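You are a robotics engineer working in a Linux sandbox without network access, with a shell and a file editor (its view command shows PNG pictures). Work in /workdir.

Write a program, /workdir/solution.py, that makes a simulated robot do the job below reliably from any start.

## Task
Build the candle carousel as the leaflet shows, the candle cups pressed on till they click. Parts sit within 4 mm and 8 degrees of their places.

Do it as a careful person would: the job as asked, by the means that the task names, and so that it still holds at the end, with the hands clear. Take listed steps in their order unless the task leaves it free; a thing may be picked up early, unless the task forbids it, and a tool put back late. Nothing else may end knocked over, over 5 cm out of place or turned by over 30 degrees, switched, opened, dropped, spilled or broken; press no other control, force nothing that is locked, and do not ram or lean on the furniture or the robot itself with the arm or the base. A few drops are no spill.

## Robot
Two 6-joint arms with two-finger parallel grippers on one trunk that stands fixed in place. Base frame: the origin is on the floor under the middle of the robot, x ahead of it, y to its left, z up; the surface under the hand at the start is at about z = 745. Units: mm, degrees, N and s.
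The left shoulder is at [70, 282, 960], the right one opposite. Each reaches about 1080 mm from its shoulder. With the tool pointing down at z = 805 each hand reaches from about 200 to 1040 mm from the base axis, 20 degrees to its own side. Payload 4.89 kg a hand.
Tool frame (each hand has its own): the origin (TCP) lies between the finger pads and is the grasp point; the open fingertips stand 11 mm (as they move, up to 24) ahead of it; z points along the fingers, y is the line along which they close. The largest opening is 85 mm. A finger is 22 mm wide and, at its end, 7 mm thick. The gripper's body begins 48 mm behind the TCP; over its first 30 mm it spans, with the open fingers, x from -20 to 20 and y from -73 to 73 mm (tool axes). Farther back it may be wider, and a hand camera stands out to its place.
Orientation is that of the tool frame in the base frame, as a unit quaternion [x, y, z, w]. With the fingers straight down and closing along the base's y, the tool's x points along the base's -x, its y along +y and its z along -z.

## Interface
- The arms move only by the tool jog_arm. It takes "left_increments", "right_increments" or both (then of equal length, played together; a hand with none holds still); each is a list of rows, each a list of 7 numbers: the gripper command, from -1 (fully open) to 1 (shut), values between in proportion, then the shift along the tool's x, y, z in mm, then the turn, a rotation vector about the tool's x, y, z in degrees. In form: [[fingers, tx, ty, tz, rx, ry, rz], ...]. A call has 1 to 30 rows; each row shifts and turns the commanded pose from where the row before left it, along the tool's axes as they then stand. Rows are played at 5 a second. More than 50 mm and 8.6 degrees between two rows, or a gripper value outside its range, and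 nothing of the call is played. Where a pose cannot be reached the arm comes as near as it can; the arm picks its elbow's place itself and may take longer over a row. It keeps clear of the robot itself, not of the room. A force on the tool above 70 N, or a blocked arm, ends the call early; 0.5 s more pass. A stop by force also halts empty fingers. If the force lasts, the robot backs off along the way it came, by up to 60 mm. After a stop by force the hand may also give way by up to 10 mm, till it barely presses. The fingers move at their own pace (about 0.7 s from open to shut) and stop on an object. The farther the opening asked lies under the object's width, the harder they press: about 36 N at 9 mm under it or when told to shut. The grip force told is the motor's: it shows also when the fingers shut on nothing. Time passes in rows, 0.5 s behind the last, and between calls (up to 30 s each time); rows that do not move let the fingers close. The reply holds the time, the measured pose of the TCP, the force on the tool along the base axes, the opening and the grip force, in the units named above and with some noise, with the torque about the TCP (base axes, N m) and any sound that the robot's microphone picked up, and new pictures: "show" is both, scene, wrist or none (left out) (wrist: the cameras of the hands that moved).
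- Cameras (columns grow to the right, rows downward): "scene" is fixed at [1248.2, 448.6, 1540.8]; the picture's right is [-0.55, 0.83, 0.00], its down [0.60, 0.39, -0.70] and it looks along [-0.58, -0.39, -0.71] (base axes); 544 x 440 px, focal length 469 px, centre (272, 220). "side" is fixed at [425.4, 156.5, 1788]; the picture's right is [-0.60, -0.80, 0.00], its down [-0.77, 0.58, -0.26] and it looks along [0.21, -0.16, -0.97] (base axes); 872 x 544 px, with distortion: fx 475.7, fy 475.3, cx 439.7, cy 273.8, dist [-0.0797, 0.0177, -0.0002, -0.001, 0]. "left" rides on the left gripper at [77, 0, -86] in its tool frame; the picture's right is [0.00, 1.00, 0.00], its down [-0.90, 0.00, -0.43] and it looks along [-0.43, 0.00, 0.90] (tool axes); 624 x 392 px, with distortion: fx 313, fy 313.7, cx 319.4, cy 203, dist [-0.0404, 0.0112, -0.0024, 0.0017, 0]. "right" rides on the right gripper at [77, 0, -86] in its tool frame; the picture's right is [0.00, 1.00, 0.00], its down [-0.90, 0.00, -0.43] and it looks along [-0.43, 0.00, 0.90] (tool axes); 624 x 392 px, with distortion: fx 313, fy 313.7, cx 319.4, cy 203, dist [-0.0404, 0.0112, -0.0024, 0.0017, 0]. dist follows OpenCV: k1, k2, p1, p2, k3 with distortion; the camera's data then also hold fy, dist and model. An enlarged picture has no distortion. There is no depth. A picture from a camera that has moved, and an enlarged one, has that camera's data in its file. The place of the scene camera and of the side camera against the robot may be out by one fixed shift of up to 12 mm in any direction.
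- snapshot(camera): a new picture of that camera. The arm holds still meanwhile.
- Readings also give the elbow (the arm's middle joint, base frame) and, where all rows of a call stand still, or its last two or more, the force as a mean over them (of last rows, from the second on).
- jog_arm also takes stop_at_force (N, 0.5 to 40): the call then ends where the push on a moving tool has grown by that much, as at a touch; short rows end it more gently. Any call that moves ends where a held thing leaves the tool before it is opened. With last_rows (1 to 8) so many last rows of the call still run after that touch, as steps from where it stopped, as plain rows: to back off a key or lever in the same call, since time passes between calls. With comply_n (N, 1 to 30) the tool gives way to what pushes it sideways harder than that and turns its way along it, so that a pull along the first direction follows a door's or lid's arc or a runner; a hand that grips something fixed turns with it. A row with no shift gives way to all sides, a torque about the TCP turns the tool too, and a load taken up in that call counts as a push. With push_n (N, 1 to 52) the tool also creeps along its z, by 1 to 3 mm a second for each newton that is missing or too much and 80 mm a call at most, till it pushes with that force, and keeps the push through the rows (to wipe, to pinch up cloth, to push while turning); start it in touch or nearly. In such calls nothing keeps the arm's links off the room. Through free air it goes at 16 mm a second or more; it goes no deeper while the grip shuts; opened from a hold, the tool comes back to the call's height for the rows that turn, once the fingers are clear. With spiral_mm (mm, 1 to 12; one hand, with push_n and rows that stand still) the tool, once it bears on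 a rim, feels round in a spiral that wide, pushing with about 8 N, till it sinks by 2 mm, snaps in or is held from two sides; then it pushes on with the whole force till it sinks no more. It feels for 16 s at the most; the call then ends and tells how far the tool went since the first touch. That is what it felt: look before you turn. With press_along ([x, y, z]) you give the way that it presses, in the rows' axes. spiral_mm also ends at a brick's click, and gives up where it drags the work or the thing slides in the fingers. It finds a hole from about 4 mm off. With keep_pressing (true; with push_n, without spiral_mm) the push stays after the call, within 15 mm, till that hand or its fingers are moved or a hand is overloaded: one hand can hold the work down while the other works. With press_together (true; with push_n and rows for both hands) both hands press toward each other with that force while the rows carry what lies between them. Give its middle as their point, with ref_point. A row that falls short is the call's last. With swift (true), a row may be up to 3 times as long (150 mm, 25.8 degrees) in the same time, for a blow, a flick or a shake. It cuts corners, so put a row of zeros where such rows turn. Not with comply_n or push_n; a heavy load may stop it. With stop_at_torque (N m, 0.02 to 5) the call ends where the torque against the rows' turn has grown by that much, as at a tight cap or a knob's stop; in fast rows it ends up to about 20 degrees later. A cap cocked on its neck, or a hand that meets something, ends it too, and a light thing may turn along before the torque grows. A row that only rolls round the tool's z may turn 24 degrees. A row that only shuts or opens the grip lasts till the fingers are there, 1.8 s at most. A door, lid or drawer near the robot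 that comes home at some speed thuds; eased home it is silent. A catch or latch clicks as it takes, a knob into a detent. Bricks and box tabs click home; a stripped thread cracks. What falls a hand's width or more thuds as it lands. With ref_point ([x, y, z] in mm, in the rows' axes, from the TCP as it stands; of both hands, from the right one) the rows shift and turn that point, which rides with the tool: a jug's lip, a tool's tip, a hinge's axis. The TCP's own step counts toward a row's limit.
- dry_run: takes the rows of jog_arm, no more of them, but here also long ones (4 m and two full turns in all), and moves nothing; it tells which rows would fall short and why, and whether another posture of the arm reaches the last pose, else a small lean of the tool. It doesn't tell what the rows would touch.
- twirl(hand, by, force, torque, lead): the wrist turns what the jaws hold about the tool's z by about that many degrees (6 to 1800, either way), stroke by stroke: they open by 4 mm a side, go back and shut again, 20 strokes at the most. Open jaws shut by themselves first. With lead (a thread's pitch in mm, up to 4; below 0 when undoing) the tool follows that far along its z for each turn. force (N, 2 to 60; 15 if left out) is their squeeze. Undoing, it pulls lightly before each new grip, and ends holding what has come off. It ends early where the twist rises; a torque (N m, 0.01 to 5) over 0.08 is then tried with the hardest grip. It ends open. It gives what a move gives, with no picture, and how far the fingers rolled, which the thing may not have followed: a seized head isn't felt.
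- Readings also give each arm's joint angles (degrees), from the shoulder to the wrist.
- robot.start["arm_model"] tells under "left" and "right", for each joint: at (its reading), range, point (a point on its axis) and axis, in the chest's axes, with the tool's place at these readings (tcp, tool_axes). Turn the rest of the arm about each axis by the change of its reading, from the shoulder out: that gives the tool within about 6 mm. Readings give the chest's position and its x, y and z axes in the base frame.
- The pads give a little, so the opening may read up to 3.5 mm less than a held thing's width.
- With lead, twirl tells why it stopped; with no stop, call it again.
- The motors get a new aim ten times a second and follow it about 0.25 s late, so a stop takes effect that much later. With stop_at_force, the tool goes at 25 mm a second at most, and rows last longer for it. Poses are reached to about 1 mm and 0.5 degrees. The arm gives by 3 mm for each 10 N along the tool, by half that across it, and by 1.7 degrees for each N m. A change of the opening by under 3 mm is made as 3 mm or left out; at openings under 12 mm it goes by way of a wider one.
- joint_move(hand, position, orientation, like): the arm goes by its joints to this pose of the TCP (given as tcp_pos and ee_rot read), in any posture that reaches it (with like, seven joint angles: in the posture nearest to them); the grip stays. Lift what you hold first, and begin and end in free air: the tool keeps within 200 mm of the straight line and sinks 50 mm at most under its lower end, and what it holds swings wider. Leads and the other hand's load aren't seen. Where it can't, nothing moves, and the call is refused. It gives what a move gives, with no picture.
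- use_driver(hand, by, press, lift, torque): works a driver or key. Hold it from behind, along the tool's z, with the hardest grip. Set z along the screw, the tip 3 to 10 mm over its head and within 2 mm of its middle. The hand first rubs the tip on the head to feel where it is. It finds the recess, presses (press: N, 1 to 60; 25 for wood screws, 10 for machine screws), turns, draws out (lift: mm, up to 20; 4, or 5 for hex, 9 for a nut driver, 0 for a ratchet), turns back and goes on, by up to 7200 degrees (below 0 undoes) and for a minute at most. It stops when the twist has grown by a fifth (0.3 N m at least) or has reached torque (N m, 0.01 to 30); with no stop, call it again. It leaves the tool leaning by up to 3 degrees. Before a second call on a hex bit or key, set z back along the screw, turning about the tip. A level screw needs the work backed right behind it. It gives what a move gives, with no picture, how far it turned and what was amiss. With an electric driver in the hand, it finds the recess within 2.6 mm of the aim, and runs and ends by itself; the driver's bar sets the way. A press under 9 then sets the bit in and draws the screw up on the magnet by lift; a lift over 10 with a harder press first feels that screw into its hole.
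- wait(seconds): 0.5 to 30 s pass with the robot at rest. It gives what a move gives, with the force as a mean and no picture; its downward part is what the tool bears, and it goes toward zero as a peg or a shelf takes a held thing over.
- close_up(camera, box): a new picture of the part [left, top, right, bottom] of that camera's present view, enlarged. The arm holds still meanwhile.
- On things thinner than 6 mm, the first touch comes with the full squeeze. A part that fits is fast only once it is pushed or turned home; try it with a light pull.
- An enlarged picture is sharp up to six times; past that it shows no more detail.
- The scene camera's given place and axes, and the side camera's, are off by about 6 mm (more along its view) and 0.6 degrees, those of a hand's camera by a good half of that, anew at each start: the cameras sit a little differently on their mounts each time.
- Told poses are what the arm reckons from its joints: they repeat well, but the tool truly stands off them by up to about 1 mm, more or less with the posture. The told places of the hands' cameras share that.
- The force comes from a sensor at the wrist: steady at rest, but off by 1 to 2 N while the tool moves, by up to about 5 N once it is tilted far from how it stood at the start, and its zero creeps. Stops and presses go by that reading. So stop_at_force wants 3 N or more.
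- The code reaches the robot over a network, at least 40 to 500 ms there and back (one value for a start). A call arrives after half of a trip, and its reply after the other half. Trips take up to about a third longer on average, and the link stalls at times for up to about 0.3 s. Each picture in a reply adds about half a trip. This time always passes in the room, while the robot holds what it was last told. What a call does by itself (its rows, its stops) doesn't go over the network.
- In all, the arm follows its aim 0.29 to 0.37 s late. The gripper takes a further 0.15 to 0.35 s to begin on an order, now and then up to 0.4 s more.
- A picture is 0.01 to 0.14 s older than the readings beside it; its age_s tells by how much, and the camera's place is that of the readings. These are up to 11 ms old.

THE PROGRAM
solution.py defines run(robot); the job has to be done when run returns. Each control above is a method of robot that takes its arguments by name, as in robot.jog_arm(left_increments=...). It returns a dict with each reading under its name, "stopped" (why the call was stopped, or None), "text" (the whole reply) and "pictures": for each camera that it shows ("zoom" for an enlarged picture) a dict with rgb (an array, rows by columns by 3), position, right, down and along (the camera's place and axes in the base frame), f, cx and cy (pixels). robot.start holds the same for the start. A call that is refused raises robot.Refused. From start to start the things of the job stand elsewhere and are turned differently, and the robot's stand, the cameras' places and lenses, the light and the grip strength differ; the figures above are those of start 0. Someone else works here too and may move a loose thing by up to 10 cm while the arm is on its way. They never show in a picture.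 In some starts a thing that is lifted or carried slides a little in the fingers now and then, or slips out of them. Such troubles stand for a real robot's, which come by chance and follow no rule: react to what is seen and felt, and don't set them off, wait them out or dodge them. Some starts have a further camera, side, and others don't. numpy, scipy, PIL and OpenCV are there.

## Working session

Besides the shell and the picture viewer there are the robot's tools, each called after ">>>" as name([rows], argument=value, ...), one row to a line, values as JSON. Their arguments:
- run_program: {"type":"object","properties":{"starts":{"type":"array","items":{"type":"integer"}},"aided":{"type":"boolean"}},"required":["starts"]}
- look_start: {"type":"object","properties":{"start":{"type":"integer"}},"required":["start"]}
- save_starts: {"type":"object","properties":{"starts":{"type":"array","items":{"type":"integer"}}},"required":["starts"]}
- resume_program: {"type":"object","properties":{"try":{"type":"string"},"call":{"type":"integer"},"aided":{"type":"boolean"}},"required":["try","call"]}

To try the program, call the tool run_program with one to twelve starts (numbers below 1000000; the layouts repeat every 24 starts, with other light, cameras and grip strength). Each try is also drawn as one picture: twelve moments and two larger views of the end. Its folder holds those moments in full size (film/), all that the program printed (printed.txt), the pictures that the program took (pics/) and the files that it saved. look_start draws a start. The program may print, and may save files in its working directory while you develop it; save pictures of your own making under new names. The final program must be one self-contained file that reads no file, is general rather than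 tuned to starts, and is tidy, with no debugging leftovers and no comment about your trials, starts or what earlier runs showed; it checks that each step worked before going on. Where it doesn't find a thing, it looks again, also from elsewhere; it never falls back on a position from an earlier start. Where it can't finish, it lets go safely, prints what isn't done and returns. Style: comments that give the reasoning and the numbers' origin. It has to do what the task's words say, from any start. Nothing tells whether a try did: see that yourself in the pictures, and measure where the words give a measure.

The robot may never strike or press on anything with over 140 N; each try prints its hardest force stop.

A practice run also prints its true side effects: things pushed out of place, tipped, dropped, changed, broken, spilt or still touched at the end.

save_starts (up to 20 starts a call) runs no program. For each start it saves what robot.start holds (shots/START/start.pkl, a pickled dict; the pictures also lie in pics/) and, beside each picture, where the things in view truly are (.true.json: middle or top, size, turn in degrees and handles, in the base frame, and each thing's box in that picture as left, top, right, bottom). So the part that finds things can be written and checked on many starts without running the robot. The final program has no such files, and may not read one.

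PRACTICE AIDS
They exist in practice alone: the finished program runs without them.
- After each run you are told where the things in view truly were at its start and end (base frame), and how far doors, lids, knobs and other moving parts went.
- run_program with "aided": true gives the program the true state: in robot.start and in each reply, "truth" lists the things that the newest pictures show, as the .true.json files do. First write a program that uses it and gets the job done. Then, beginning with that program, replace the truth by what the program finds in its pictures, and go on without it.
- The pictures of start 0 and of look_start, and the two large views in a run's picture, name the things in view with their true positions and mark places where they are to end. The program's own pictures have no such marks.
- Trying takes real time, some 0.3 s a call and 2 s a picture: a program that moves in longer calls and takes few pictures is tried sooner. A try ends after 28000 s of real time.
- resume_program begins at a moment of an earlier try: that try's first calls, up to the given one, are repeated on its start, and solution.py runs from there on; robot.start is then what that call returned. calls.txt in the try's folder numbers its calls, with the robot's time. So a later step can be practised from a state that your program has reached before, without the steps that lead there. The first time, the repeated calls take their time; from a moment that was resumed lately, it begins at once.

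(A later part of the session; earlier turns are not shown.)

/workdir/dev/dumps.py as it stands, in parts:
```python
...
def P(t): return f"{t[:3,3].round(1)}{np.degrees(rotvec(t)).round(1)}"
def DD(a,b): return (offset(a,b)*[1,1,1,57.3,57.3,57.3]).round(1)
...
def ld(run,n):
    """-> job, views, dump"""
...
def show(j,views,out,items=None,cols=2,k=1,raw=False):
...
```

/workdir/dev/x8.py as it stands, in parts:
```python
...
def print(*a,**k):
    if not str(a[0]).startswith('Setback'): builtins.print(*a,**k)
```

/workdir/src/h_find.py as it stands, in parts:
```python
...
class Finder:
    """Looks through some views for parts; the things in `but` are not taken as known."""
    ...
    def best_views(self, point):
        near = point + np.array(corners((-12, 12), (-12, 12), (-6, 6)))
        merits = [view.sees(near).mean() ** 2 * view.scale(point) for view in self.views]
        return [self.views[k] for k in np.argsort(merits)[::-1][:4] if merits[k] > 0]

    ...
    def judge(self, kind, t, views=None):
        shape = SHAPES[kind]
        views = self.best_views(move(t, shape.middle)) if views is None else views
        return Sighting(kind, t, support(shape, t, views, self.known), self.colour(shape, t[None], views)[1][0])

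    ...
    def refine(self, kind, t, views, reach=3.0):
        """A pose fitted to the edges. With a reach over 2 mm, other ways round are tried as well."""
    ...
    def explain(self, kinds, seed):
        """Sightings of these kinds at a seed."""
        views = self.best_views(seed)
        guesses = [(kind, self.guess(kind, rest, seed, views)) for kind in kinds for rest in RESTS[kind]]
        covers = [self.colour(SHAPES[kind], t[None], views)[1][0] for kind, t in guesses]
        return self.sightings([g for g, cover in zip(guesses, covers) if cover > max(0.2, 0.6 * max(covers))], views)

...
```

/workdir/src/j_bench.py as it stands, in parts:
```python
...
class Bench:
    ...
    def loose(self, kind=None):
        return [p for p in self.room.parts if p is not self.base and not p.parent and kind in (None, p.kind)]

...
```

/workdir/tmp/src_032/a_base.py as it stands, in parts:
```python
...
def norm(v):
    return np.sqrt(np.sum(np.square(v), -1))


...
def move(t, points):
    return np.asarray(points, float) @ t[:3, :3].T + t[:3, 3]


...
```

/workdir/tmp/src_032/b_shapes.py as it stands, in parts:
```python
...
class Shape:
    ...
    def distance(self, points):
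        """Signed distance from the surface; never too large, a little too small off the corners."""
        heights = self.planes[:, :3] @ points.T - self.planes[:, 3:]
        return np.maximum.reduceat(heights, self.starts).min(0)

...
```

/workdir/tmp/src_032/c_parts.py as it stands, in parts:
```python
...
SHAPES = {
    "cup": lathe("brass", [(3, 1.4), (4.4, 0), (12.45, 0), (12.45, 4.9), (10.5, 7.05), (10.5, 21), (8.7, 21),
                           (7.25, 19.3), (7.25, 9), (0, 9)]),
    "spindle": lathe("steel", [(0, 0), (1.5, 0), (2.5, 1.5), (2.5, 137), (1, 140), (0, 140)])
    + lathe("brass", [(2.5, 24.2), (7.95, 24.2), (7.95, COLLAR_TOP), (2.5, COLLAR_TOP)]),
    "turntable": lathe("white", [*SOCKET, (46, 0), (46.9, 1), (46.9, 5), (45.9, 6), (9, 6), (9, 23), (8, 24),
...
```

```bash
cd /workdir; cut -c1-260 runs/035_start1400/log.txt | sed -n '/fetch spindle/,/fetch turntable/p' | head -70; echo ......; grep -E "review|search|fetch|!!" runs/035_start1407/log.txt | cut -c1-700 | awk '{print substr($0,1,330)}' | head -90
```

```text
  365   78  > fetch spindle d017 call 189
  379   78   review d018 3 gone [] new [] moved [] missing {}
  379   79   plan spindle[ 767 -144  824]t1 right  close [-0.  1. -0.] dir [-0.  0. -1.] cost 1.1 tip [ -0.   0. 113.] w 5.0 18 tilts 1 0 target 0 of 1 0.4s
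  388   79   creep 6 True off [ 0.3  0.3  0.3 -0.1  0.   0.2] F [-0.7  0.2  0.3] w 18.1
  393   79   hold [ 1.8 -0.2  3.7  0.1  1.  -0. ] sup 0.67 w 4.8 d019
  393   79  > insert right d020 call 205
  397   80   follow base True [0.3 1.  0.  0.  0.  0.2] yaw 0 
  402   80   hold [-1.6  0.2  4.6 -0.1 -0.7  0. ] sup 0.80 w 4.8 d021
  402   80   follow base True [ 0.2 -0.1  0.   0.  -0.  -0.1] yaw 0 
  405   80   creep 6 True off [-0.1  0.   0.4  0.  -0.2 -0. ] F [-0.2 -0.1  0.6] w 4.8
  409   80   creep 5 False off [-0.7 -0.2  6.7  0.  -0.2 -0. ] F [-0.4  0.7  1.5] w 4.8
  410   80   creep 8 False off [-0.6 -0.1  6.7  0.  -0.3 -0.2] F [-0.1  0.8  1.5] w 4.8
  412   80   creep 12 True off [ 0.5 -0.4  7.   0.  -0.5 -0.2] F [-0.8  0.6 12.9] w 4.8
  412   80  > insert right d022 call 217
  420   80   follow base True [0.  0.  0.  0.  0.  0.1] yaw 0 
  424   81   hold [ 1.8 -0.   1.1  0.   0.8 -0. ] sup 0.84 w 4.8 d023
  424   81   follow base True [ 0.1 -0.2  0.   0.  -0.  -0.1] yaw 0 
  428   81   creep 6 True off [-0.1 -0.2  0.1  0.3  0.2 -0.1] F [ 0.  -0.2  0.3] w 4.8
  431   81   creep 5 False off [ 0.3  0.1  8.1  0.3  0.  -0.3] F [-1.  -0.2  1.7] w 4.8
  433   81   creep 8 False off [ 0.5  0.2  8.1  0.3  0.  -0.3] F [-0.2 -0.1  0.7] w 4.8
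  435   81   creep 12 False off [ 0.4 -0.1  8.1  0.1 -0.2  0.2] F [-0.4 -0.5  0.5] w 4.8
  435   81  > insert right d024 call 230
  442   81   follow base True [-0.1  0.3  0.   0.  -0.   0.1] yaw 0 
  447   81   hold [ 0.9  0.1  0.5 -0.1  0.2  0. ] sup 0.82 w 4.8 d025
  447   82   follow base True [-0.  -0.1  0.   0.  -0.  -0. ] yaw -0 
  450   82   creep 6 True off [ 0.1  0.1  0.4 -0.   0.2  0.3] F [-0.1  0.2  0.5] w 4.8
  454   82   creep 5 False off [ 0.7 -0.1  7.7 -0.   0.1  0.3] F [-1.  -0.2  0.8] w 4.8
  455   82   creep 8 False off [ 0.9 -0.   7.7 -0.   0.1  0.3] F [-0.5 -0.1  0.8] w 4.8
  457   82   creep 12 False off [ 0.3 -0.3  7.7  0.1 -0.3 -0.3] F [ 0.2 -0.5  0.6] w 4.8
  457   82  > insert right d026 call 243
  465   82   follow base True [-0.1 -0.   0.   0.  -0.   0.1] yaw -0 
  470   82   hold [-0.3 -0.1  0.1  0.  -0.1 -0. ] sup 0.82 w 4.8 d027
  470   82   follow base True [ 0.  -0.2  0.   0.  -0.  -0.1] yaw -0 
  473   82   creep 6 True off [ 0.6  0.1  0.1 -0.1 -0.1  0.3] F [-0.2 -0.3 -0.3] w 4.8
  476   82   creep 5 False off [ 0.5  0.5  7.6  0.  -0.1 -0.2] F [0.  0.2 1.5] w 4.8
  478   82   creep 8 False off [ 0.5  0.6  7.6  0.  -0.1 -0.2] F [0.2 0.1 1.2] w 4.8
  480   82   creep 12 False off [ 0.5  0.8  7.6  0.  -0.1 -0.2] F [-0.5  0.1  2.3] w 4.8
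  480   82  > insert right d028 call 256
  480   82  > put_down d029 call 256
  498   92   hold [ 1.2  0.2  0.1 -0.1  0.6  0. ] sup 0.88 w 4.8 d030
  502   92   creep 4 False off [0.7 0.1 3.7 0.  0.2 0.1] F [0.3 0.3 0.6] w 4.8
  502   92   let go spindle F 0.6 -> 0.6 tare 0.4 rose 0.00
  506   92  > fetch spindle d031 call 264
  514   94   review d032 3 gone ['spindle[ 771 -329  826]t1'] new ['spindle[ 846 -322  760]t93'] moved [] missing {}
  514   94   !! Setback a spindle is no longer where it was
  514   94  > recover a spindle is no longer where it was
  514   94   > scan [ 771.2 -329.3  826.4] 130
  522   95    review d033 3 gone [] new [] moved [] missing {}
  522   95  > fetch spindle d034 call 276
  530   96   review d035 3 gone [] new [] moved [] missing {}
  530   96   NO PLAN spindle[ 846 -322  760]t93 1 0.1s
  530   99  > fetch spindle d036 call 282
  541  100   review d037 3 gone [] new [] moved [('spindle[ 846 -322  760]t93', [0.0, 0.0, -0.0, -168.0, -14.0, 8.0])] missing {}
  541  100   NO PLAN spindle[ 846 -322  760]t93 1 0.1s
  541  103   > shove spindle[ 846 -322  760]t93 d038
  541  103    shove plan ('right', array([83.6,  7.4, -2.3]), array([ 0.1, -0.3, -1. ]), array([-50.,   0.,   0.])) 0.4s
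  559  103    creep 5 True off [ 2.1  0.5 -0.6  0.2  0.1 -0.2] F [-0.4 -1.  -0.1] w 0.0
  560  103    creep 8.0 False off [-39.1  -0.   -0.7   0.2   0.1  -0.2] F [ 0.3 -1.  -0.4] w 0.0
  560  103   !! Setback a spindle lay where no grasp gets at it
  560  103  > recover a spindle lay where no grasp gets at it
  565  103   > scan [ 845.8 -322.2  759.6] 130
  572  105    review d039 3 gone [] new ['spindle[ 822 -317  759]t92'] moved [] missing {}
  572  105  > fetch spindle d040 call 300
  579  106   review d041 3 gone [] new [] moved [] missing {}
  579  106   plan spindle[ 822 -318  760]t93 right  close [-0.  1.  0.] dir [-1.   0.  -0.3] cost 2.9 tip [-2.7  0.  54.5] w 5.0 18 tilts 18 75 target 0 of 1 0.3s
  597  106   creep 6 True off [ 0.4 -0.   0.4 -0.  -0.  -0.1] F [ 0.  -0.2  0.8] w 18.1
  607  106   hold [-0.1 -0.2 -0.3  0.1 -0.2  0. ] sup 0.91 w 4.8 d042
  607  106  > insert right d043 call 316
  617  107   follow base True [-0.   0.4  0.   0.  -0.   0.1] yaw -0 
  624  107   hold [ 0.1  0.   0.1 -0.   0.1 -0. ] sup 0.84 w 4.8 d044
......
  190   66   review d001 24 gone [] new ['vane[825 366 760]t27', 'cup[673 -71 764]t1', 'vane[863 280 772]t2', 'cup[689  58 764]t0', 'cup[871 325 765]t1', 'vane[ 857 -414  758]t33', 'finial[ 791 -190  770]t1', 'candle[682 125 785]t1', 'candle[685 162 786]t0', 'hub[ 742 -354  770]t0', 'vane[755 200 766]t88', 'vane[ 861 -314  761]t
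  190   66  > fetch cup d002 call 93
  226   67   review d003 3 gone [] new [] moved [] missing {'tree': 1, 'vane': 1}
  280   69  > fetch cup d007 call 127
  285   70   review d008 3 gone [] new ['vane[ 620 -113  794]t37'] moved [] missing {'tree': 1}
  333   73  > fetch cup d012 call 159
  340   73   review d013 3 gone [] new [] moved [] missing {'tree': 1}
  345   74   !! Setback a cup is no longer where it was
  364   76    review d014 3 gone [] new ['cup[686 -33 765]t1'] moved [('candle[682 125 785]t0', [0.0, -0.0, -0.0, -1.0, 0.0, 6.0])] missing {'tree': 1}
  364   76  > fetch cup d015 call 183
  372   77   review d016 3 gone [] new [] moved [] missing {'tree': 1}
  420   79  > fetch spindle d020 call 214
  435   80   review d021 3 gone [] new [] moved [] missing {'tree': 1}
  477   82  > fetch turntable d025 call 246
  491   83   review d026 3 gone [] new [] moved [] missing {'tree': 1}
  546   91  > fetch tree d030 call 280
  546   91   > search tree
  617  100    review d031 24 gone ['vane[ 620 -113  794]t37'] new ['tree[ 998 -260  754]t104'] moved [('candle[682 125 785]t0', [0.0, 0.0, -0.0, 0.0, 0.0, -7.0]), ('candle[685 162 785]t0', [-0.0, -0.0, 0.0, -0.0, 0.0, 9.0])] missing {'vane': 1}
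  634  102   review d032 3 gone [] new [] moved [] missing {'vane': 1}
  686  109  > fetch tree d036 call 361
  696  110   review d037 3 gone [] new [] moved [] missing {'vane': 1}
  743  121  > fetch tree d041 call 389
  755  122   review d042 3 gone [] new [] moved [] missing {'vane': 1}
  806  138  > fetch tree d046 call 410
  814  139   review d047 3 gone ['tree[ 749 -249  765]t103'] new ['tree[ 746 -241  764]t103'] moved [] missing {'vane': 1}
  928  162  > fetch tree d056 call 452
  934  162   review d057 3 gone [] new [] moved [] missing {'vane': 1}
  994  178  > fetch candle d061 call 482
 1013  179   review d062 3 gone [] new [] moved [] missing {'vane': 1}
 1061  183  > fetch candle d066 call 514
 1069  184   review d067 3 gone [] new [] moved [] missing {'vane': 1}
 1111  190  > fetch candle d071 call 543
 1118  191   review d072 3 gone [] new [] moved [] missing {'vane': 1}
 1163  196  > fetch hub d076 call 572
 1178  197   review d077 3 gone [] new [] moved [] missing {'vane': 1}
 1229  204  > fetch vane d082 call 603
 1229  204   > search vane
 1300  212    review d083 24 gone [] new [] moved [('vane[863 280 771]t177', [1.0, -0.0, 16.0, -180.0, 0.0, 9.0])] missing {'vane': 1}
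 1315  215     review d084 3 gone [] new [] moved [] missing {'vane': 1}
 1329  215     review d085 3 gone [] new [] moved [] missing {'vane': 1}
 1342  216     review d086 3 gone [] new [] moved [] missing {'vane': 1}
 1353  219     review d087 3 gone [] new [] moved [] missing {'vane': 1}
 1363  221     review d088 3 gone [] new [] moved [('vane[756 200 765]t89', [-4.0, 15.0, -1.0, 169.0, 51.0, 29.0])] missing {'vane': 1}
 1372  221   review d089 3 gone [] new [] moved [] missing {'vane': 1}
 1433  230  > fetch vane d094 call 721
 1433  230   > search vane
 1504  238    review d095 24 gone [] new [] moved [('vane[755 201 765]t89', [4.0, -15.0, -0.0, -168.0, -51.0, -29.0])] missing {'vane': 1}
 1526  241     review d096 3 gone [] new [] moved [] missing {'vane': 1}
 1537  243     review d097 3 gone [] new [] moved [] missing {'vane': 1}
 1544  243     review d098 3 gone [] new [] moved [] missing {'vane': 1}
 1550  244     review d099 3 gone [] new [] moved [] missing {'vane': 1}
 1562  245     review d100 3 gone [] new [] moved [] missing {'vane': 1}
 1570  245   review d101 3 gone [] new [] moved [] missing {'vane': 1}
 1620  252  > fetch vane d105 call 826
 1620  252   > search vane
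 1692  260    review d106 24 gone [] new [] moved [('vane[863 280 771]t4', [-0.0, -0.0, -16.0, 179.0, 0.0, -10.0])] missing {'vane': 1}
 1711  266     review d107 3 gone [] new [] moved [] missing {'vane': 1}
 1722  267     review d108 3 gone [] new ['vane[ 635 -239  758]t16'] moved [] missing {}
 1730  267   review d109 3 gone [] new [] moved [] missing {}
 1788  279  > fetch vane d114 call 923
 1796  279   review d115 3 gone [] new [] moved [] missing {}
 1856  291  > fetch vane d119 call 953
 1876  291   review d120 3 gone [] new [] moved [] missing {}
 1934  304  > fetch vane d125 call 989
 1944  304   review d126 3 gone [] new [] moved [] missing {}
 1987  313  > fetch vane d130 call 1010
 1994  317   review d131 3 gone ['vane[749 311 764]t48'] new ['vane[751 312 761]t28'] moved [] missing {}
 2072  330  > fetch vane d136 call 1047
 2083  331   review d137 3 gone [] new [] moved [] missing {}
 2148  346  > fetch finial d142 call 1083
 2165  346   review d143 3 gone [] new [] moved [] missing {}
```

```bash
cd /workdir; cat src/h_find.py; cat dev/dumps.py
```

```text
# ---------------------------------------------------------------------------------------------
# Finding loose parts: colour proposes, edges decide.
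# ---------------------------------------------------------------------------------------------

# Each paint's tones less the mat's, and their spread over light and shade, as measured on the parts.
# Taking off the mat's tones takes off the camera's brightness and colour cast.
PAINTS = {"teal": ((0, 0, 0), (0.35, 0.04, 0.04)),
          "white": ((0.58, 0.295, 0.012), (0.28, 0.03, 0.032)),
          "beige": ((0.55, 0.34, -0.075), (0.4, 0.035, 0.03)),
          "brass": ((-0.05, 0.43, -0.65), (0.6, 0.2, 0.19)),
          "brown": ((-0.05, 0.5, -0.125), (0.3, 0.055, 0.06)),
          "wood": ((-0.05, 0.44, -0.22), (0.45, 0.075, 0.05)),
          "green": ((-0.32, -0.085, -0.205), (0.25, 0.05, 0.04)),
          "red": ((-0.4, 1.1, 0), (0.4, 0.24, 0.06))}  # Steel mirrors the mat and has no colour to go by.
TELLING_PAINT = {"cup": "brass", "spindle": "brass", "turntable": "white", "tree": "green", "candle": "red",
                 "hub": "brown", "vane": "beige", "finial": "brass"}

# The ways in which each part comes to rest. A vane looks nearly the same upside down, which is told apart
# from close by; it lies on its blade, leans on something, or stands on the end of its block.
ON_END = turn(Y, -90)
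DISC_TILTS = (0, 35, -35, 80)  # Which side is up is told by the boss and the pegs.
RESTS = {kind: [turn(Y, tilt) for tilt in tilts] for kind, tilts in
         {"cup": (0, 30, -30, 97, -97, 180), "spindle": (0, 92.7), "turntable": DISC_TILTS, "tree": (0, 95, -95),
          "candle": (0, 90, -90), "hub": DISC_TILTS, "finial": (0, 92, -92)}.items()}
RESTS["vane"] = [turn(Y, 8) @ turn(X, -27), turn(X, 33), turn(Y, -9) @ turn(X, 90), ON_END]


def mat_tint(views, mat, blockers):
    """The mat's tones in the pictures of one camera."""
    points = move(mat, MAT.skin[MAT.skin[:, 5] > 0.9, :3])
    return np.median(np.vstack([sample(tones(view.rgb), view.project(points[view.sees(points, blockers)]))
                                for view in views]), 0)


@functools.lru_cache(None)
def coated(shape, paint):
    """The piece of a shape that has one paint."""
    own = shape.paint == paint
    solids = list(itertools.compress(shape.solids, shape.coats == paint))
    return Shape(solids, [paint], shape.edges[:0], shape.skin[own], shape.paint[own])


class Evidence:
    """For one view: how much more each pixel looks like a paint than like what is known to be there."""

    def __init__(self, view, room, known):
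        self.view = view
        self.tones = tones(cv2.pyrDown(view.rgb)) - view.tint.astype(np.float32)
        rows, columns = (np.arange(0, n, 2) for n in self.tones.shape[:2])
        uv = 2.0 * np.stack(np.meshgrid(columns, rows), -1).reshape(-1, 2) + 1
        floor = view.at_height(uv, room.mat[2, 3] - MAT_THICKNESS)

        def mask(inside):
            """Enlarged to the size of the tones, and grown a little, as no outline is exact."""
            grown = cv2.dilate(inside.reshape(len(rows), -1).astype(np.uint8), np.ones((3, 3)))
            return np.kron(grown, np.ones((2, 2), np.float32))[:len(self.tones), :self.tones.shape[1]]

        local = move(inv(room.mat), floor)
        on_mat = hidden(floor, view.eye, [(MAT, room.mat)])
        beyond = np.any(((local < TABLE.low) | (local > TABLE.high))[:, :2], 1) | (view.rays(uv)[:, 2] > 0)
        self.counts = 1 - mask(hidden(floor, view.eye, [*view.blockers, (room.leaflet, np.eye(4))]))
        self.backdrop = np.maximum.reduce([self.likeness("teal") * mask(on_mat), self.likeness("white") * mask(~on_mat),
                                           0.3 + 0.4 * mask(beyond)])
        for paint in PAINTS:
            covered = hidden(floor, view.eye, [(coated(shape, paint), t) for shape, t in known if paint in shape.coats])
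            if covered.any():
                self.backdrop = np.maximum(self.backdrop, self.likeness(paint) * mask(covered))

    def likeness(self, *paints):
        """From 0 to 1, how much each pixel looks like one of these paints."""
        misses = [np.square((self.tones - mean) / spread) @ np.ones(3, np.float32)
                  for mean, spread in np.float32([PAINTS[paint] for paint in paints if paint in PAINTS])]
        return 1 / (1 + (np.min(misses, 0) / 6) ** 2)

    @functools.lru_cache(24)
    def chart(self, paints):
        return cv2.merge([(self.likeness(*paints) - self.backdrop) * self.counts, self.counts])

    def at(self, paints, points):
        """The evidence at these points, from -1 to 1, and 1 where the view can tell at all."""
        return sample(self.chart(paints), self.view.project(points) / 2)


# These parts look nearly the same upside down, and go into their seats that way too.
FLIPS = {"candle": shift(55 * Z) @ turn(X, 180), "vane": shift(15 * Z) @ turn(X, 180)}
EVEN_VANE = make_vane(7.5)


def blade_odds(t, views, blockers):
    """A vane's blade sits 0.5 mm above the middle of its block, and nothing else tells which way up it is.

    So a vane with its blade in the middle is fitted, and the pull on the blade's root along the slot is summed.
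    As the two ways lie 1 mm apart, that pull is the logarithm of the odds. Each view
    gets a pose of its own, because the cameras' places are not known as finely as that.
    """
    odds, prior = 0.0, belief(1, 2)
    t = fit(EVEN_VANE, t, views, belief(1, 3), 0.9, blockers)
    for view in views:
        own = fit(EVEN_VANE, t, [view], prior, 0.6, blockers)
        edges = visible_edges(EVEN_VANE, own, view, blockers)[0]
        root, block = edges[(edges[:, 0] > 7.6) & (edges[:, 0] < 35)], edges[edges[:, 0] <= 7.6]
        (h, g), (block_h, block_g) = (edge_terms(some, np.ones(len(some)), own, view, 0.9, move(own, EVEN_VANE.middle))
                                      for some in (root, block))
        step = np.linalg.solve(h + block_h + prior, g + block_g + prior @ offset(t, own, EVEN_VANE.middle))
        odds += (g - h @ step)[:3] @ own[:3, 2]
    return odds


def way_up_odds(kind, t, views, blockers):
    """Over 0 if close views show a part at pose t rather than flipped; beyond 3 either way, that is sure.

    Where they show nothing, a part is taken to be right side up.
    """
    shape, odds = SHAPES[kind], 0.3 * t[2, 2]
    views = [view for view in views if view.scale(t[:3, 3]) > 2]
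    if kind == "vane":
        return odds + blade_odds(t, views, blockers)
    this, flipped = (support(shape, fit(shape, guess, views, belief(1, 2), 1.5, blockers), views, blockers)
                     for guess in (t, t @ FLIPS[kind]))
    return odds + 30 * (this - flipped)  # A candle's tip and wick make up about a tenth of its edges.


def right_way_up(kind, t, views, blockers):
    if way_up_odds(kind, t, views, blockers) >= 0:
        return t
    return fit(SHAPES[kind], t @ FLIPS[kind], views, belief(1, 2), 1.5, blockers)


@functools.lru_cache(None)
def crown(disc):
    """A disc with the edges of its boss and pegs alone."""
    return Shape(disc.solids, disc.coats, disc.edges[disc.edges[:, 2] > 7], disc.skin, disc.paint)


def look_alikes(shape, t):
    """Sets of poses in which a lying round part covers much the same place.

    A squat one may point any way. A long one may lie end for end, and with either end propped up.
    """
    middle = move(t, shape.middle)
    if shape.radius < 20:
        return [[turn_about(middle, Z, yaw) @ t for yaw in range(0, 360, 15)]]
    return [[turn_about(middle, np.cross(Z, t[:3, 2]), way + pitch) @ shift(rise * Z) @ t @ shift(slide * Z)
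             for slide, rise in corners(range(-8, 9, 4), (-3, 0, 3))] for way, pitch in corners((0, 180), (-15, 0, 15))]


class Sighting:
    """A part at a pose, with the share of its edges and of its colour that the views confirm."""

    def __init__(self, kind, t, edges, colour):
        self.kind, self.pose, self.edges, self.colour = kind, t, edges, colour
        self.centre = move(t, SHAPES[kind].middle)
        self.score = edges + 0.5 * colour

    def __bool__(self):
        return bool(self.edges > 0.45 and self.score > 0.65)


def overlap(shape, t, other, other_pose, slack):
    """Whether half of one shape lies inside the other, or within `slack` mm of it."""
    if norm(move(t, shape.middle) - move(other_pose, other.middle)) > shape.radius + other.radius:
        return False
    return any(np.mean(a.distance(move(frame, b.skin[:, :3])) < slack) > 0.5
               for a, b, frame in ((shape, other, inv(t) @ other_pose), (other, shape, inv(other_pose) @ t)))


@functools.lru_cache(None)
def coloured_skin(shape):
    """Some 130 of a shape's skin points that have a colour, and its paints."""
    skin = shape.skin[np.isin(shape.paint, list(PAINTS))]
    return np.random.default_rng(0).permutation(skin)[:130], tuple(sorted(set(shape.paint)))


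class Finder:
    """Looks through some views for parts; the things in `but` are not taken as known."""

    def __init__(self, room, views, but=()):
        known = room.blockers(*but)
        self.room, self.views, self.known = room, views, known
        self.evidence = functools.lru_cache(None)(lambda view: Evidence(view, room, known))
        self.random = np.random.default_rng(1)

    def best_views(self, point):
        near = point + np.array(corners((-12, 12), (-12, 12), (-6, 6)))
        merits = [view.sees(near).mean() ** 2 * view.scale(point) for view in self.views]
        return [self.views[k] for k in np.argsort(merits)[::-1][:4] if merits[k] > 0]

    def colour(self, shape, poses, views):
        """For each pose: the evidence for the shape's paints, summed over its picture, and its mean."""
        skin, paints = coloured_skin(shape)
        points = move_each(poses, skin[:, :3]).astype(np.float32)
        total = np.zeros((len(poses), 2))
        for view in views:
            toward = np.einsum("ij,ijk->ik", unit(view.eye - points[:, 0]), poses[:, :3, :3])
            facing = np.maximum(toward @ skin[:, 3:].T, 0)
            if len(poses) == 1:  # too slow for many
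                facing *= ~hidden(points[0] + skin[:, 3:] @ poses[0, :3, :3].T, view.eye, self.known)
            total += (facing[:, None] @ self.evidence(view).at(paints, points))[:, 0]
        return total[:, 0], total[:, 0] / np.maximum(total[:, 1], 3)

    def judge(self, kind, t, views=None):
        shape = SHAPES[kind]
        views = self.best_views(move(t, shape.middle)) if views is None else views
        return Sighting(kind, t, support(shape, t, views, self.known), self.colour(shape, t[None], views)[1][0])

    def seeds(self, paint, low, high):
        """Places where the views agree on a paint, the clearest first, in a box of the mat's frame."""
        xs, ys = np.arange(low[0], high[0], 3.0), np.arange(low[1], high[1], 3.0)
        # Parts lie on the table, the mat, a stand or the base, or on a disc of the carousel.
        discs = [part.pose[:3, 3] for part in self.room.parts if part.parent and part.kind in PEG_PERIOD]
        heights = [-2, 7, 16, 26] + [disc[2] - self.room.mat[2, 3] + 13 for disc in discs]
        points = move(self.room.mat, np.stack(np.meshgrid(xs, ys, heights, indexing="ij"), -1))
        borne = points[..., 2] > self.room.floor(points)
        for k, disc in enumerate(discs, 4):
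            borne[:, :, k] = norm(points[:, :, k] - disc) < 90
        total = sum((self.evidence(view).at((paint,), points) for view in self.views), np.zeros((*borne.shape, 2)))
        # Another part's paint in front of the place gives -0.3, and is not to count against it.
        layers = (total[..., 0] + 0.3 * total[..., 1]) / np.maximum(total[..., 1], 1.6) * borne
        layers = cv2.GaussianBlur(layers.astype(np.float32), (0, 0), 1.2).reshape(layers.shape)
        strength, points = layers.ravel(), points.reshape(-1, 3)
        order = np.flatnonzero(strength > 0.36)
        order = order[np.argsort(-strength[order])]
        while len(order):
            yield points[order[0]]
            order = order[norm((points[order] - points[order[0]]) * [1, 1, 0.3]) > 14]

    def guess(self, kind, rest, seed, views):
        """The pose near one way of resting that covers the most colour round a seed, by trial and selection."""
        shape, random = SHAPES[kind], self.random
        own = shape.skin[shape.paint == TELLING_PAINT[kind], :3]
        # Round parts are listed lying both ways, so half a turn covers them.
        count, span, firm = (700, 2 * np.pi, 0.04) if kind == "vane" else (250, np.pi, 0.2)
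        poses = np.tile(rest, (count, 1, 1))
        poses[:, :3, :3] = Rotation.from_euler("z", random.uniform(0, span, (count, 1))).as_matrix() @ rest[:3, :3]
        poses[:, :3, 3] = seed - np.einsum("ijk,ik->ij", poses[:, :3, :3], own[random.integers(len(own), size=count)])
        for size in shape.radius / 40 * np.array([5, 4, 3, 0, 0, 0, 0]) + [1.5, 1.2, 1, 1.5, 1, 0.7, 0]:
            feet = move_each(poses, shape.corners[::len(shape.corners) // 60 + 1])
            gap = (feet[..., 2] - self.room.floor(feet)).min(1)
            poses[:, 2, 3] -= np.minimum(gap, 0)
            askew = angle_between(poses[:, 2, :3], rest[2, :3])
            merit = self.colour(shape, poses, views)[0]
            merit -= np.abs(merit) * (firm * (askew / 25) ** 2 + 0.002 * np.clip(gap, 0, 20))
            poses = poses[np.tile(np.argsort(-merit)[:6], 25)]
            spread = size * np.r_[1, 1, 0.7, np.array([1, 1, 1.5]) / max(shape.radius, 25)]
            steps = random.normal(size=(len(poses), 6)) * spread
            steps[:6] = 0
            middles = move_each(poses, shape.middle[None])[:, 0]
            poses[:, :3, :3] = Rotation.from_rotvec(steps[:, 3:]).as_matrix() @ poses[:, :3, :3]
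            poses[:, :3, 3] = middles + steps[:, :3] - poses[:, :3, :3] @ shape.middle
        return poses[0]

    def refine(self, kind, t, views, reach=3.0):
        """A pose fitted to the edges. With a reach over 2 mm, other ways round are tried as well."""
        shape = SHAPES[kind]
        if kind == "spindle" and reach > 2:  # Its colour gives only the place of its collar.
            collar = move(t, COLLAR_TOP * Z)
            turns = [turn(Z, a) @ RESTS[kind][1] for a in np.arange(0, 360, 2.5)] if t[2, 2] < 0.7 else [np.eye(4)]
            t = max((shift(collar) @ r @ shift(-COLLAR_TOP * Z) for r in turns),
                    key=lambda t: support(shape, t, views[:2], slack=2))
        t = fit(shape, t, views, belief(3, 8), reach, self.known)
        if kind in PEG_PERIOD:
            sides = [t, t @ shift(6 * Z) @ turn(X, 180)] if reach > 2 else [t]
            t = max((self.pegs_fitted(kind, t, views) for t in sides), key=lambda t: self.side_merit(kind, t, views))
        if kind == "vane" and reach > 2 and 0.35 < support(shape, t, views, self.known) < 0.78:
            # Seen from above, a blade fits at several rolls; but the right one confirms 0.8 of the edges or more.
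            rolled = (t @ turn_about(7.5 * Z, X, roll) for roll in (0, -18, 18))
            t = max((fit(shape, guess, views, belief(3, 8), reach, self.known) for guess in rolled),
                    key=lambda t: support(shape, t, views, self.known))
        if kind in FLIPS:
            t = right_way_up(kind, t, views, self.known)
        return self.judge(kind, t, views)

    def pegs_fitted(self, kind, t, views):
        """A disc's pose with its pegs tried all round."""
        turns = [t @ turn(Z, a) for a in np.arange(0, PEG_PERIOD[kind], 4)]
        t = max(turns, key=lambda t: support(crown(SHAPES[kind]), t, views[:2], self.known, 1.2))
        return fit(SHAPES[kind], t, views, belief(2, 3), 1.5, self.known)

    def side_merit(self, kind, t, views):
        """A disc counts as upside down only if no boss and pegs show, and if there is room for them underneath."""
        feet = move(t, SHAPES[kind].corners)
        if np.min(feet[:, 2] - self.room.floor(feet)) < -6:
            return -1.0
        return max(support(crown(SHAPES[kind]), t, views, self.known), 0.3 * (t[2, 2] < -0.5))

    def explain(self, kinds, seed):
        """Sightings of these kinds at a seed."""
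        views = self.best_views(seed)
        guesses = [(kind, self.guess(kind, rest, seed, views)) for kind in kinds for rest in RESTS[kind]]
        covers = [self.colour(SHAPES[kind], t[None], views)[1][0] for kind, t in guesses]
        return self.sightings([g for g, cover in zip(guesses, covers) if cover > max(0.2, 0.6 * max(covers))], views)

    def sightings(self, guesses, views):
        """What comes of some guesses (kind, pose). Colour tells where a part lies, but hardly which way it points."""
        seen = [self.refine(kind, t, views) for kind, t in guesses]
        if all(s.edges < 0.6 for s in seen):
            for kind, t in guesses:
                if kind in ("cup", "tree", "candle", "finial") and abs(t[2, 2]) < 0.95:
                    for poses in look_alikes(SHAPES[kind], t):
                        best = max(poses, key=lambda t: support(SHAPES[kind], t, views[:2], slack=1.8))
                        seen.append(self.refine(kind, best, views))
        return seen

    def find(self, wanted, low, high):
        """The best sightings in a box of the mat's frame; `wanted` tells how many of each kind at most."""
        seen = []
        for paint in sorted({TELLING_PAINT[kind] for kind in wanted}):
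            # Cup and finial are both brass, so either is tried against the other.
            kinds = [kind for kind in KIT if TELLING_PAINT[kind] == paint and (kind in wanted or kind != "spindle")]
            fresh = (seed for seed in self.seeds(paint, low, high) if not any(
                s.edges > 0.6 and SHAPES[s.kind].distance(move(inv(s.pose), seed[None]))[0] < 9 for s in seen))
            for seed in itertools.islice(fresh, 4 + 3 * sum(wanted.get(kind, 0) for kind in kinds)):
                seen += filter(None, self.explain(kinds, seed))
        chosen = []
        for s in sorted(seen, key=lambda s: -s.score):
            taken = [(*other, 1) for other in self.known] + [(SHAPES[c.kind], c.pose, 5) for c in chosen]
            if (sum(c.kind == s.kind for c in chosen) < wanted.get(s.kind, 0)
                    and not any(overlap(SHAPES[s.kind], s.pose, *other) for other in taken)):
                chosen.append(s)
        return chosen
from lib import *
from fake import Fake
def N(p): return f"{p.kind}{p.centre.round().astype(int)}t{angle_between(p.pose[:3,2],Z):.0f}"
def P(t): return f"{t[:3,3].round(1)}{np.degrees(rotvec(t)).round(1)}"
def DD(a,b): return (offset(a,b)*[1,1,1,57.3,57.3,57.3]).round(1)
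def rundir(run): return sorted(glob.glob(f'/workdir/runs/{run}' if '_' in str(run) else f'/workdir/runs/*_start{run}'))[-1]
def unview(d):
    c=d['told'];rgb=cv2.imdecode(d['jpg'],1)
    v=View(dict(rgb=rgb,position=c[:3,3],right=c[:3,0],down=c[:3,1],along=c[:3,2],f=d['f'],cx=d['centre'][0],cy=d['centre'][1]));v.camera=d['camera'];v.tool=d['tool'];v.tint=d['tint']
    v.blockers=[(fingers(round(d['opening'])),v.tool)]+([(SHAPES[d['held'][0]],v.tool@d['held'][1])] if d['held'] else []);return v
def ld(run,n):
    """-> job, views, dump"""
    rd=rundir(run);D=pickle.load(open(glob.glob(f'{rd}/d{n:03d}_*.pkl')[0],'rb'));S=D['state'];s=int(rd.split('start')[-1].split('_')[0])
    j=Job.__new__(Job);r=Fake(s%24)
    if os.path.exists(rd+'/start.pkl'): r.start.update(pickle.load(open(rd+'/start.pkl','rb')))
    j.arms=[Arm(r,h) for h in ('left','right')];j.room=room=Room(j.arms,S['mat']);j.random=np.random.default_rng(2)
    room.leaflet=hull('white',S['leaflet'],50);room.clutter=S['clutter']
    room.parts=[Thing(k,getshape(k),t) for k,t,_,_ in S['parts']]
    for p,(_,_,par,seat) in zip(room.parts,S['parts']): p.parent=None if par is None else room.parts[par];p.seat=seat
    j.base=room.base=room.parts[0];j.ready=[];j.active=None
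    for a,d in zip(j.arms,S['arms']):
        for k in ('at','aim','mount','bias','tint','opening','asked','way_out'): setattr(a,k,d[k])
        r.r[a.name+'_tcp_pos']=a.aim[:3,3]-a.bias;r.r[a.name+'_ee_rot']=Rotation.from_matrix(a.aim[:3,:3]).as_quat();r.r[a.name+'_grip_width']=a.opening
        if d['ready']: j.ready.append(a)
        if d['active']: j.active=a
        tw=heading(room.mat[:3,3]-a.kin.shoulder)*.3;a.rest=shift(a.kin.shoulder*[1,1,0]+ring(370,tw,1080))@leaning(0,0,tw) if d['active'] else a.at
        if d['held']: k,h,w,o,t=d['held'];a.held=(Thing(k,SHAPES[k],t),h);a.grasp=Grasp(h,w,o);a.held[0].regrasp=S['regrasp']
    return j,[unview(v) for v in D['views']],D
def show(j,views,out,items=None,cols=2,k=1,raw=False):
    ims=[]
    for v in views:
        if raw: ims.append(overlay(v,[],k=k));continue
        its=items if items is not None else j.room.blockers()
        im=overlay(v,its,blockers=(),k=k)
        ims.append(im)
    while len(ims)%cols: ims.append(np.zeros_like(ims[0]))
    h,w=ims[0].shape[:2];ims=[cv2.resize(i,(w,h)) for i in ims]
    cv2.imwrite('/workdir/tmp/'+out,np.vstack([np.hstack(ims[i:i+cols]) for i in range(0,len(ims),cols)]))
```

```bash
cd /workdir/dev; export OMP_NUM_THREADS=1 OPENBLAS_NUM_THREADS=1; cat > /tmp/u1.py <<'E'
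from dumps import *
import time
run='035_start1407'
j,views,D=ld(run,109)
T=[p for p in j.loose('vane') if norm(p.centre-[636,-239,758])<15][0].pose
print(P(T))
for n in (1,83,84,85,86,87,88,95,96,97,98,99,100,106,107,108):
    j,views,D=ld(run,n)
    f=Finder(j.room,views)
    c=move(T,SHAPES['vane'].middle)
    bv=f.best_views(c)
    if not bv: print(n,'not in view',D['low'],D['high']);continue
    s=f.judge('vane',T);r=f.refine('vane',T,bv)
    seeds=list(itertools.islice(f.seeds('beige',D['low'],D['high']),40))
    near=[k for k,x in enumerate(seeds) if SHAPES['vane'].distance(move(inv(T),x[None]))[0]<9]
    print(n,len(bv),'true pose %.2f %.2f'%(s.edges,s.colour),'refined %.2f %.2f'%(r.edges,r.colour),'seeds',len(seeds),'near',near, np.round(D['low']),np.round(D['high']))
    if n==83:
        print(np.round(seeds[:14]))
        show(j,bv,'a.png',[(SHAPES['vane'],T)])
    for k in near[:2]:
        print('    ',k,seeds[k].round(),[(round(s.edges,2),round(s.colour,2),DD(s.pose,T).round().tolist()) for s in f.explain(['vane'],seeds[k])])
E
PYTHONPATH=.:$PYTHONPATH python3 /tmp/u1.py
```

```text
[ 642.5 -209.7  756.5][   5.8   17.8 -104.7]
1 4 true pose 0.83 -0.04 refined 0.86 -0.04 seeds 40 near [20, 32] [-195 -530] [260 500]
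     20 [ 639. -216.  761.] [(np.float64(0.19), np.float64(0.21), [-19.0, 36.0, -6.0, -29.0, 52.0, 7.0]), (np.float64(0.31), np.float64(0.21), [-10.0, -2.0, -2.0, -44.0, 26.0, -151.0]), (np.float64(0.23), np.float64(0.27), [-4.0, 0.0, 4.0, -17.0, 80.0, -100.0])]
     32 [ 630. -204.  761.] [(np.float64(0.3), np.float64(0.24), [-11.0, -5.0, 1.0, -48.0, 25.0, -153.0]), (np.float64(0.25), np.float64(0.19), [-7.0, -2.0, 0.0, -89.0, -11.0, -7.0])]
83 4 true pose 0.82 -0.04 refined 0.86 -0.04 seeds 10 near [1] [-195 -530] [260 500]
[[ 627.  399.  761.]
 [ 639. -216.  761.]
 [ 636.  117.  752.]
 [ 636.  387.  752.]
 [ 621. -225.  780.]
 [ 801.  -12.  813.]
 [ 615.  390.  770.]
 [ 606.  141.  780.]
 [ 636.  102.  752.]
 [ 615.  129.  770.]]
     1 [ 639. -216.  761.] [(np.float64(0.18), np.float64(0.17), [-2.0, -9.0, 7.0, -63.0, -8.0, -28.0])]
84 not in view [-195.    327.58] [-80.58 490.42]
85 3 true pose 0.86 0.03 refined 0.86 0.04 seeds 2 near [0, 1] [-195. -287.] [ -69. -125.]
     0 [ 639. -210.  761.] []
     1 [ 642. -225.  761.] []
86 not in view [-195.     45.58] [-71.58 208.42]
87 3 true pose 0.90 0.14 refined 0.92 0.14 seeds 6 near [0, 2, 3, 5] [-195. -296.] [ -87. -134.]
     0 [ 633. -216.  770.] [(np.float64(0.18), np.float64(0.24), [-10.0, 2.0, -0.0, -12.0, 64.0, 2.0]), (np.float64(0.25), np.float64(0.29), [-13.0, -3.0, 12.0, -26.0, 77.0, -54.0])]
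     2 [ 645. -207.  761.] [(np.float64(0.92), np.float64(0.14), [0.0, -0.0, 0.0, 0.0, -1.0, 0.0]), (np.float64(0.16), np.float64(0.17), [-3.0, -25.0, 13.0, -104.0, -74.0, 34.0])]
88 not in view [-69.42 -80.42] [93.42 82.42]
95 4 true pose 0.88 -0.02 refined 0.88 -0.02 seeds 18 near [0] [-195 -530] [260 500]
     0 [ 639. -213.  761.] [(np.float64(0.17), np.float64(0.22), [-6.0, -5.0, 1.0, -60.0, 10.0, -134.0])]
96 3 true pose 0.85 0.08 refined 0.86 0.08 seeds 3 near [0, 1, 2] [-195. -284.] [ -69. -122.]
     0 [ 639. -210.  761.] [(np.float64(0.27), np.float64(0.16), [-6.0, 2.0, 2.0, -1.0, 55.0, 7.0])]
     1 [ 642. -225.  761.] [(np.float64(0.26), np.float64(0.15), [-6.0, 2.0, 2.0, -2.0, 54.0, 7.0])]
97 not in view [-195.    306.58] [-101.58  469.42]
98 not in view [-195.    291.58] [-101.58  454.42]
99 not in view [-195.    321.58] [-104.58  484.42]
100 3 true pose 0.87 -0.17 refined 0.89 -0.17 seeds 2 near [0] [-195. -296.] [ -78. -134.]
     0 [ 639. -213.  761.] []
106 3 true pose 0.89 0.06 refined 0.90 0.06 seeds 16 near [0, 1, 2, 8, 13] [-195 -530] [260 500]
     0 [ 630. -210.  770.] [(np.float64(0.31), np.float64(0.32), [-11.0, -10.0, -2.0, -60.0, 22.0, -154.0]), (np.float64(0.26), np.float64(0.24), [-18.0, 20.0, 2.0, -13.0, 78.0, 12.0]), (np.float64(0.15), np.float64(0.31), [-15.0, -4.0, 6.0, -74.0, 48.0, -22.0])]
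     1 [ 633. -225.  770.] [(np.float64(0.23), np.float64(0.23), [-10.0, -56.0, 5.0, -8.0, 11.0, -170.0]), (np.float64(0.19), np.float64(0.26), [-19.0, 25.0, 3.0, -13.0, 64.0, 18.0]), (np.float64(0.16), np.float64(0.28), [-13.0, -6.0, 4.0, -79.0, 37.0, -22.0])]
107 3 true pose 0.90 0.12 refined 0.90 0.12 seeds 7 near [0, 2, 4] [-195. -281.] [ -78. -119.]
     0 [ 639. -210.  761.] [(np.float64(0.18), np.float64(0.18), [-11.0, 1.0, 1.0, -2.0, 56.0, 14.0]), (np.float64(0.21), np.float64(0.26), [-9.0, 4.0, 7.0, -8.0, 99.0, -55.0])]
     2 [ 636. -252.  761.] [(np.float64(0.19), np.float64(0.2), [-6.0, 3.0, -4.0, -8.0, 47.0, 3.0]), (np.float64(0.19), np.float64(0.21), [3.0, -18.0, 5.0, -97.0, -93.0, 48.0])]
108 3 true pose 0.89 0.16 refined 0.89 0.16 seeds 5 near [0, 1, 2, 3, 4] [-195. -296.] [ -75. -134.]
     0 [ 639. -219.  761.] []
     1 [ 627. -264.  752.] [(np.float64(0.18), np.float64(0.2), [-7.0, -0.0, 11.0, 28.0, 112.0, 18.0])]
```

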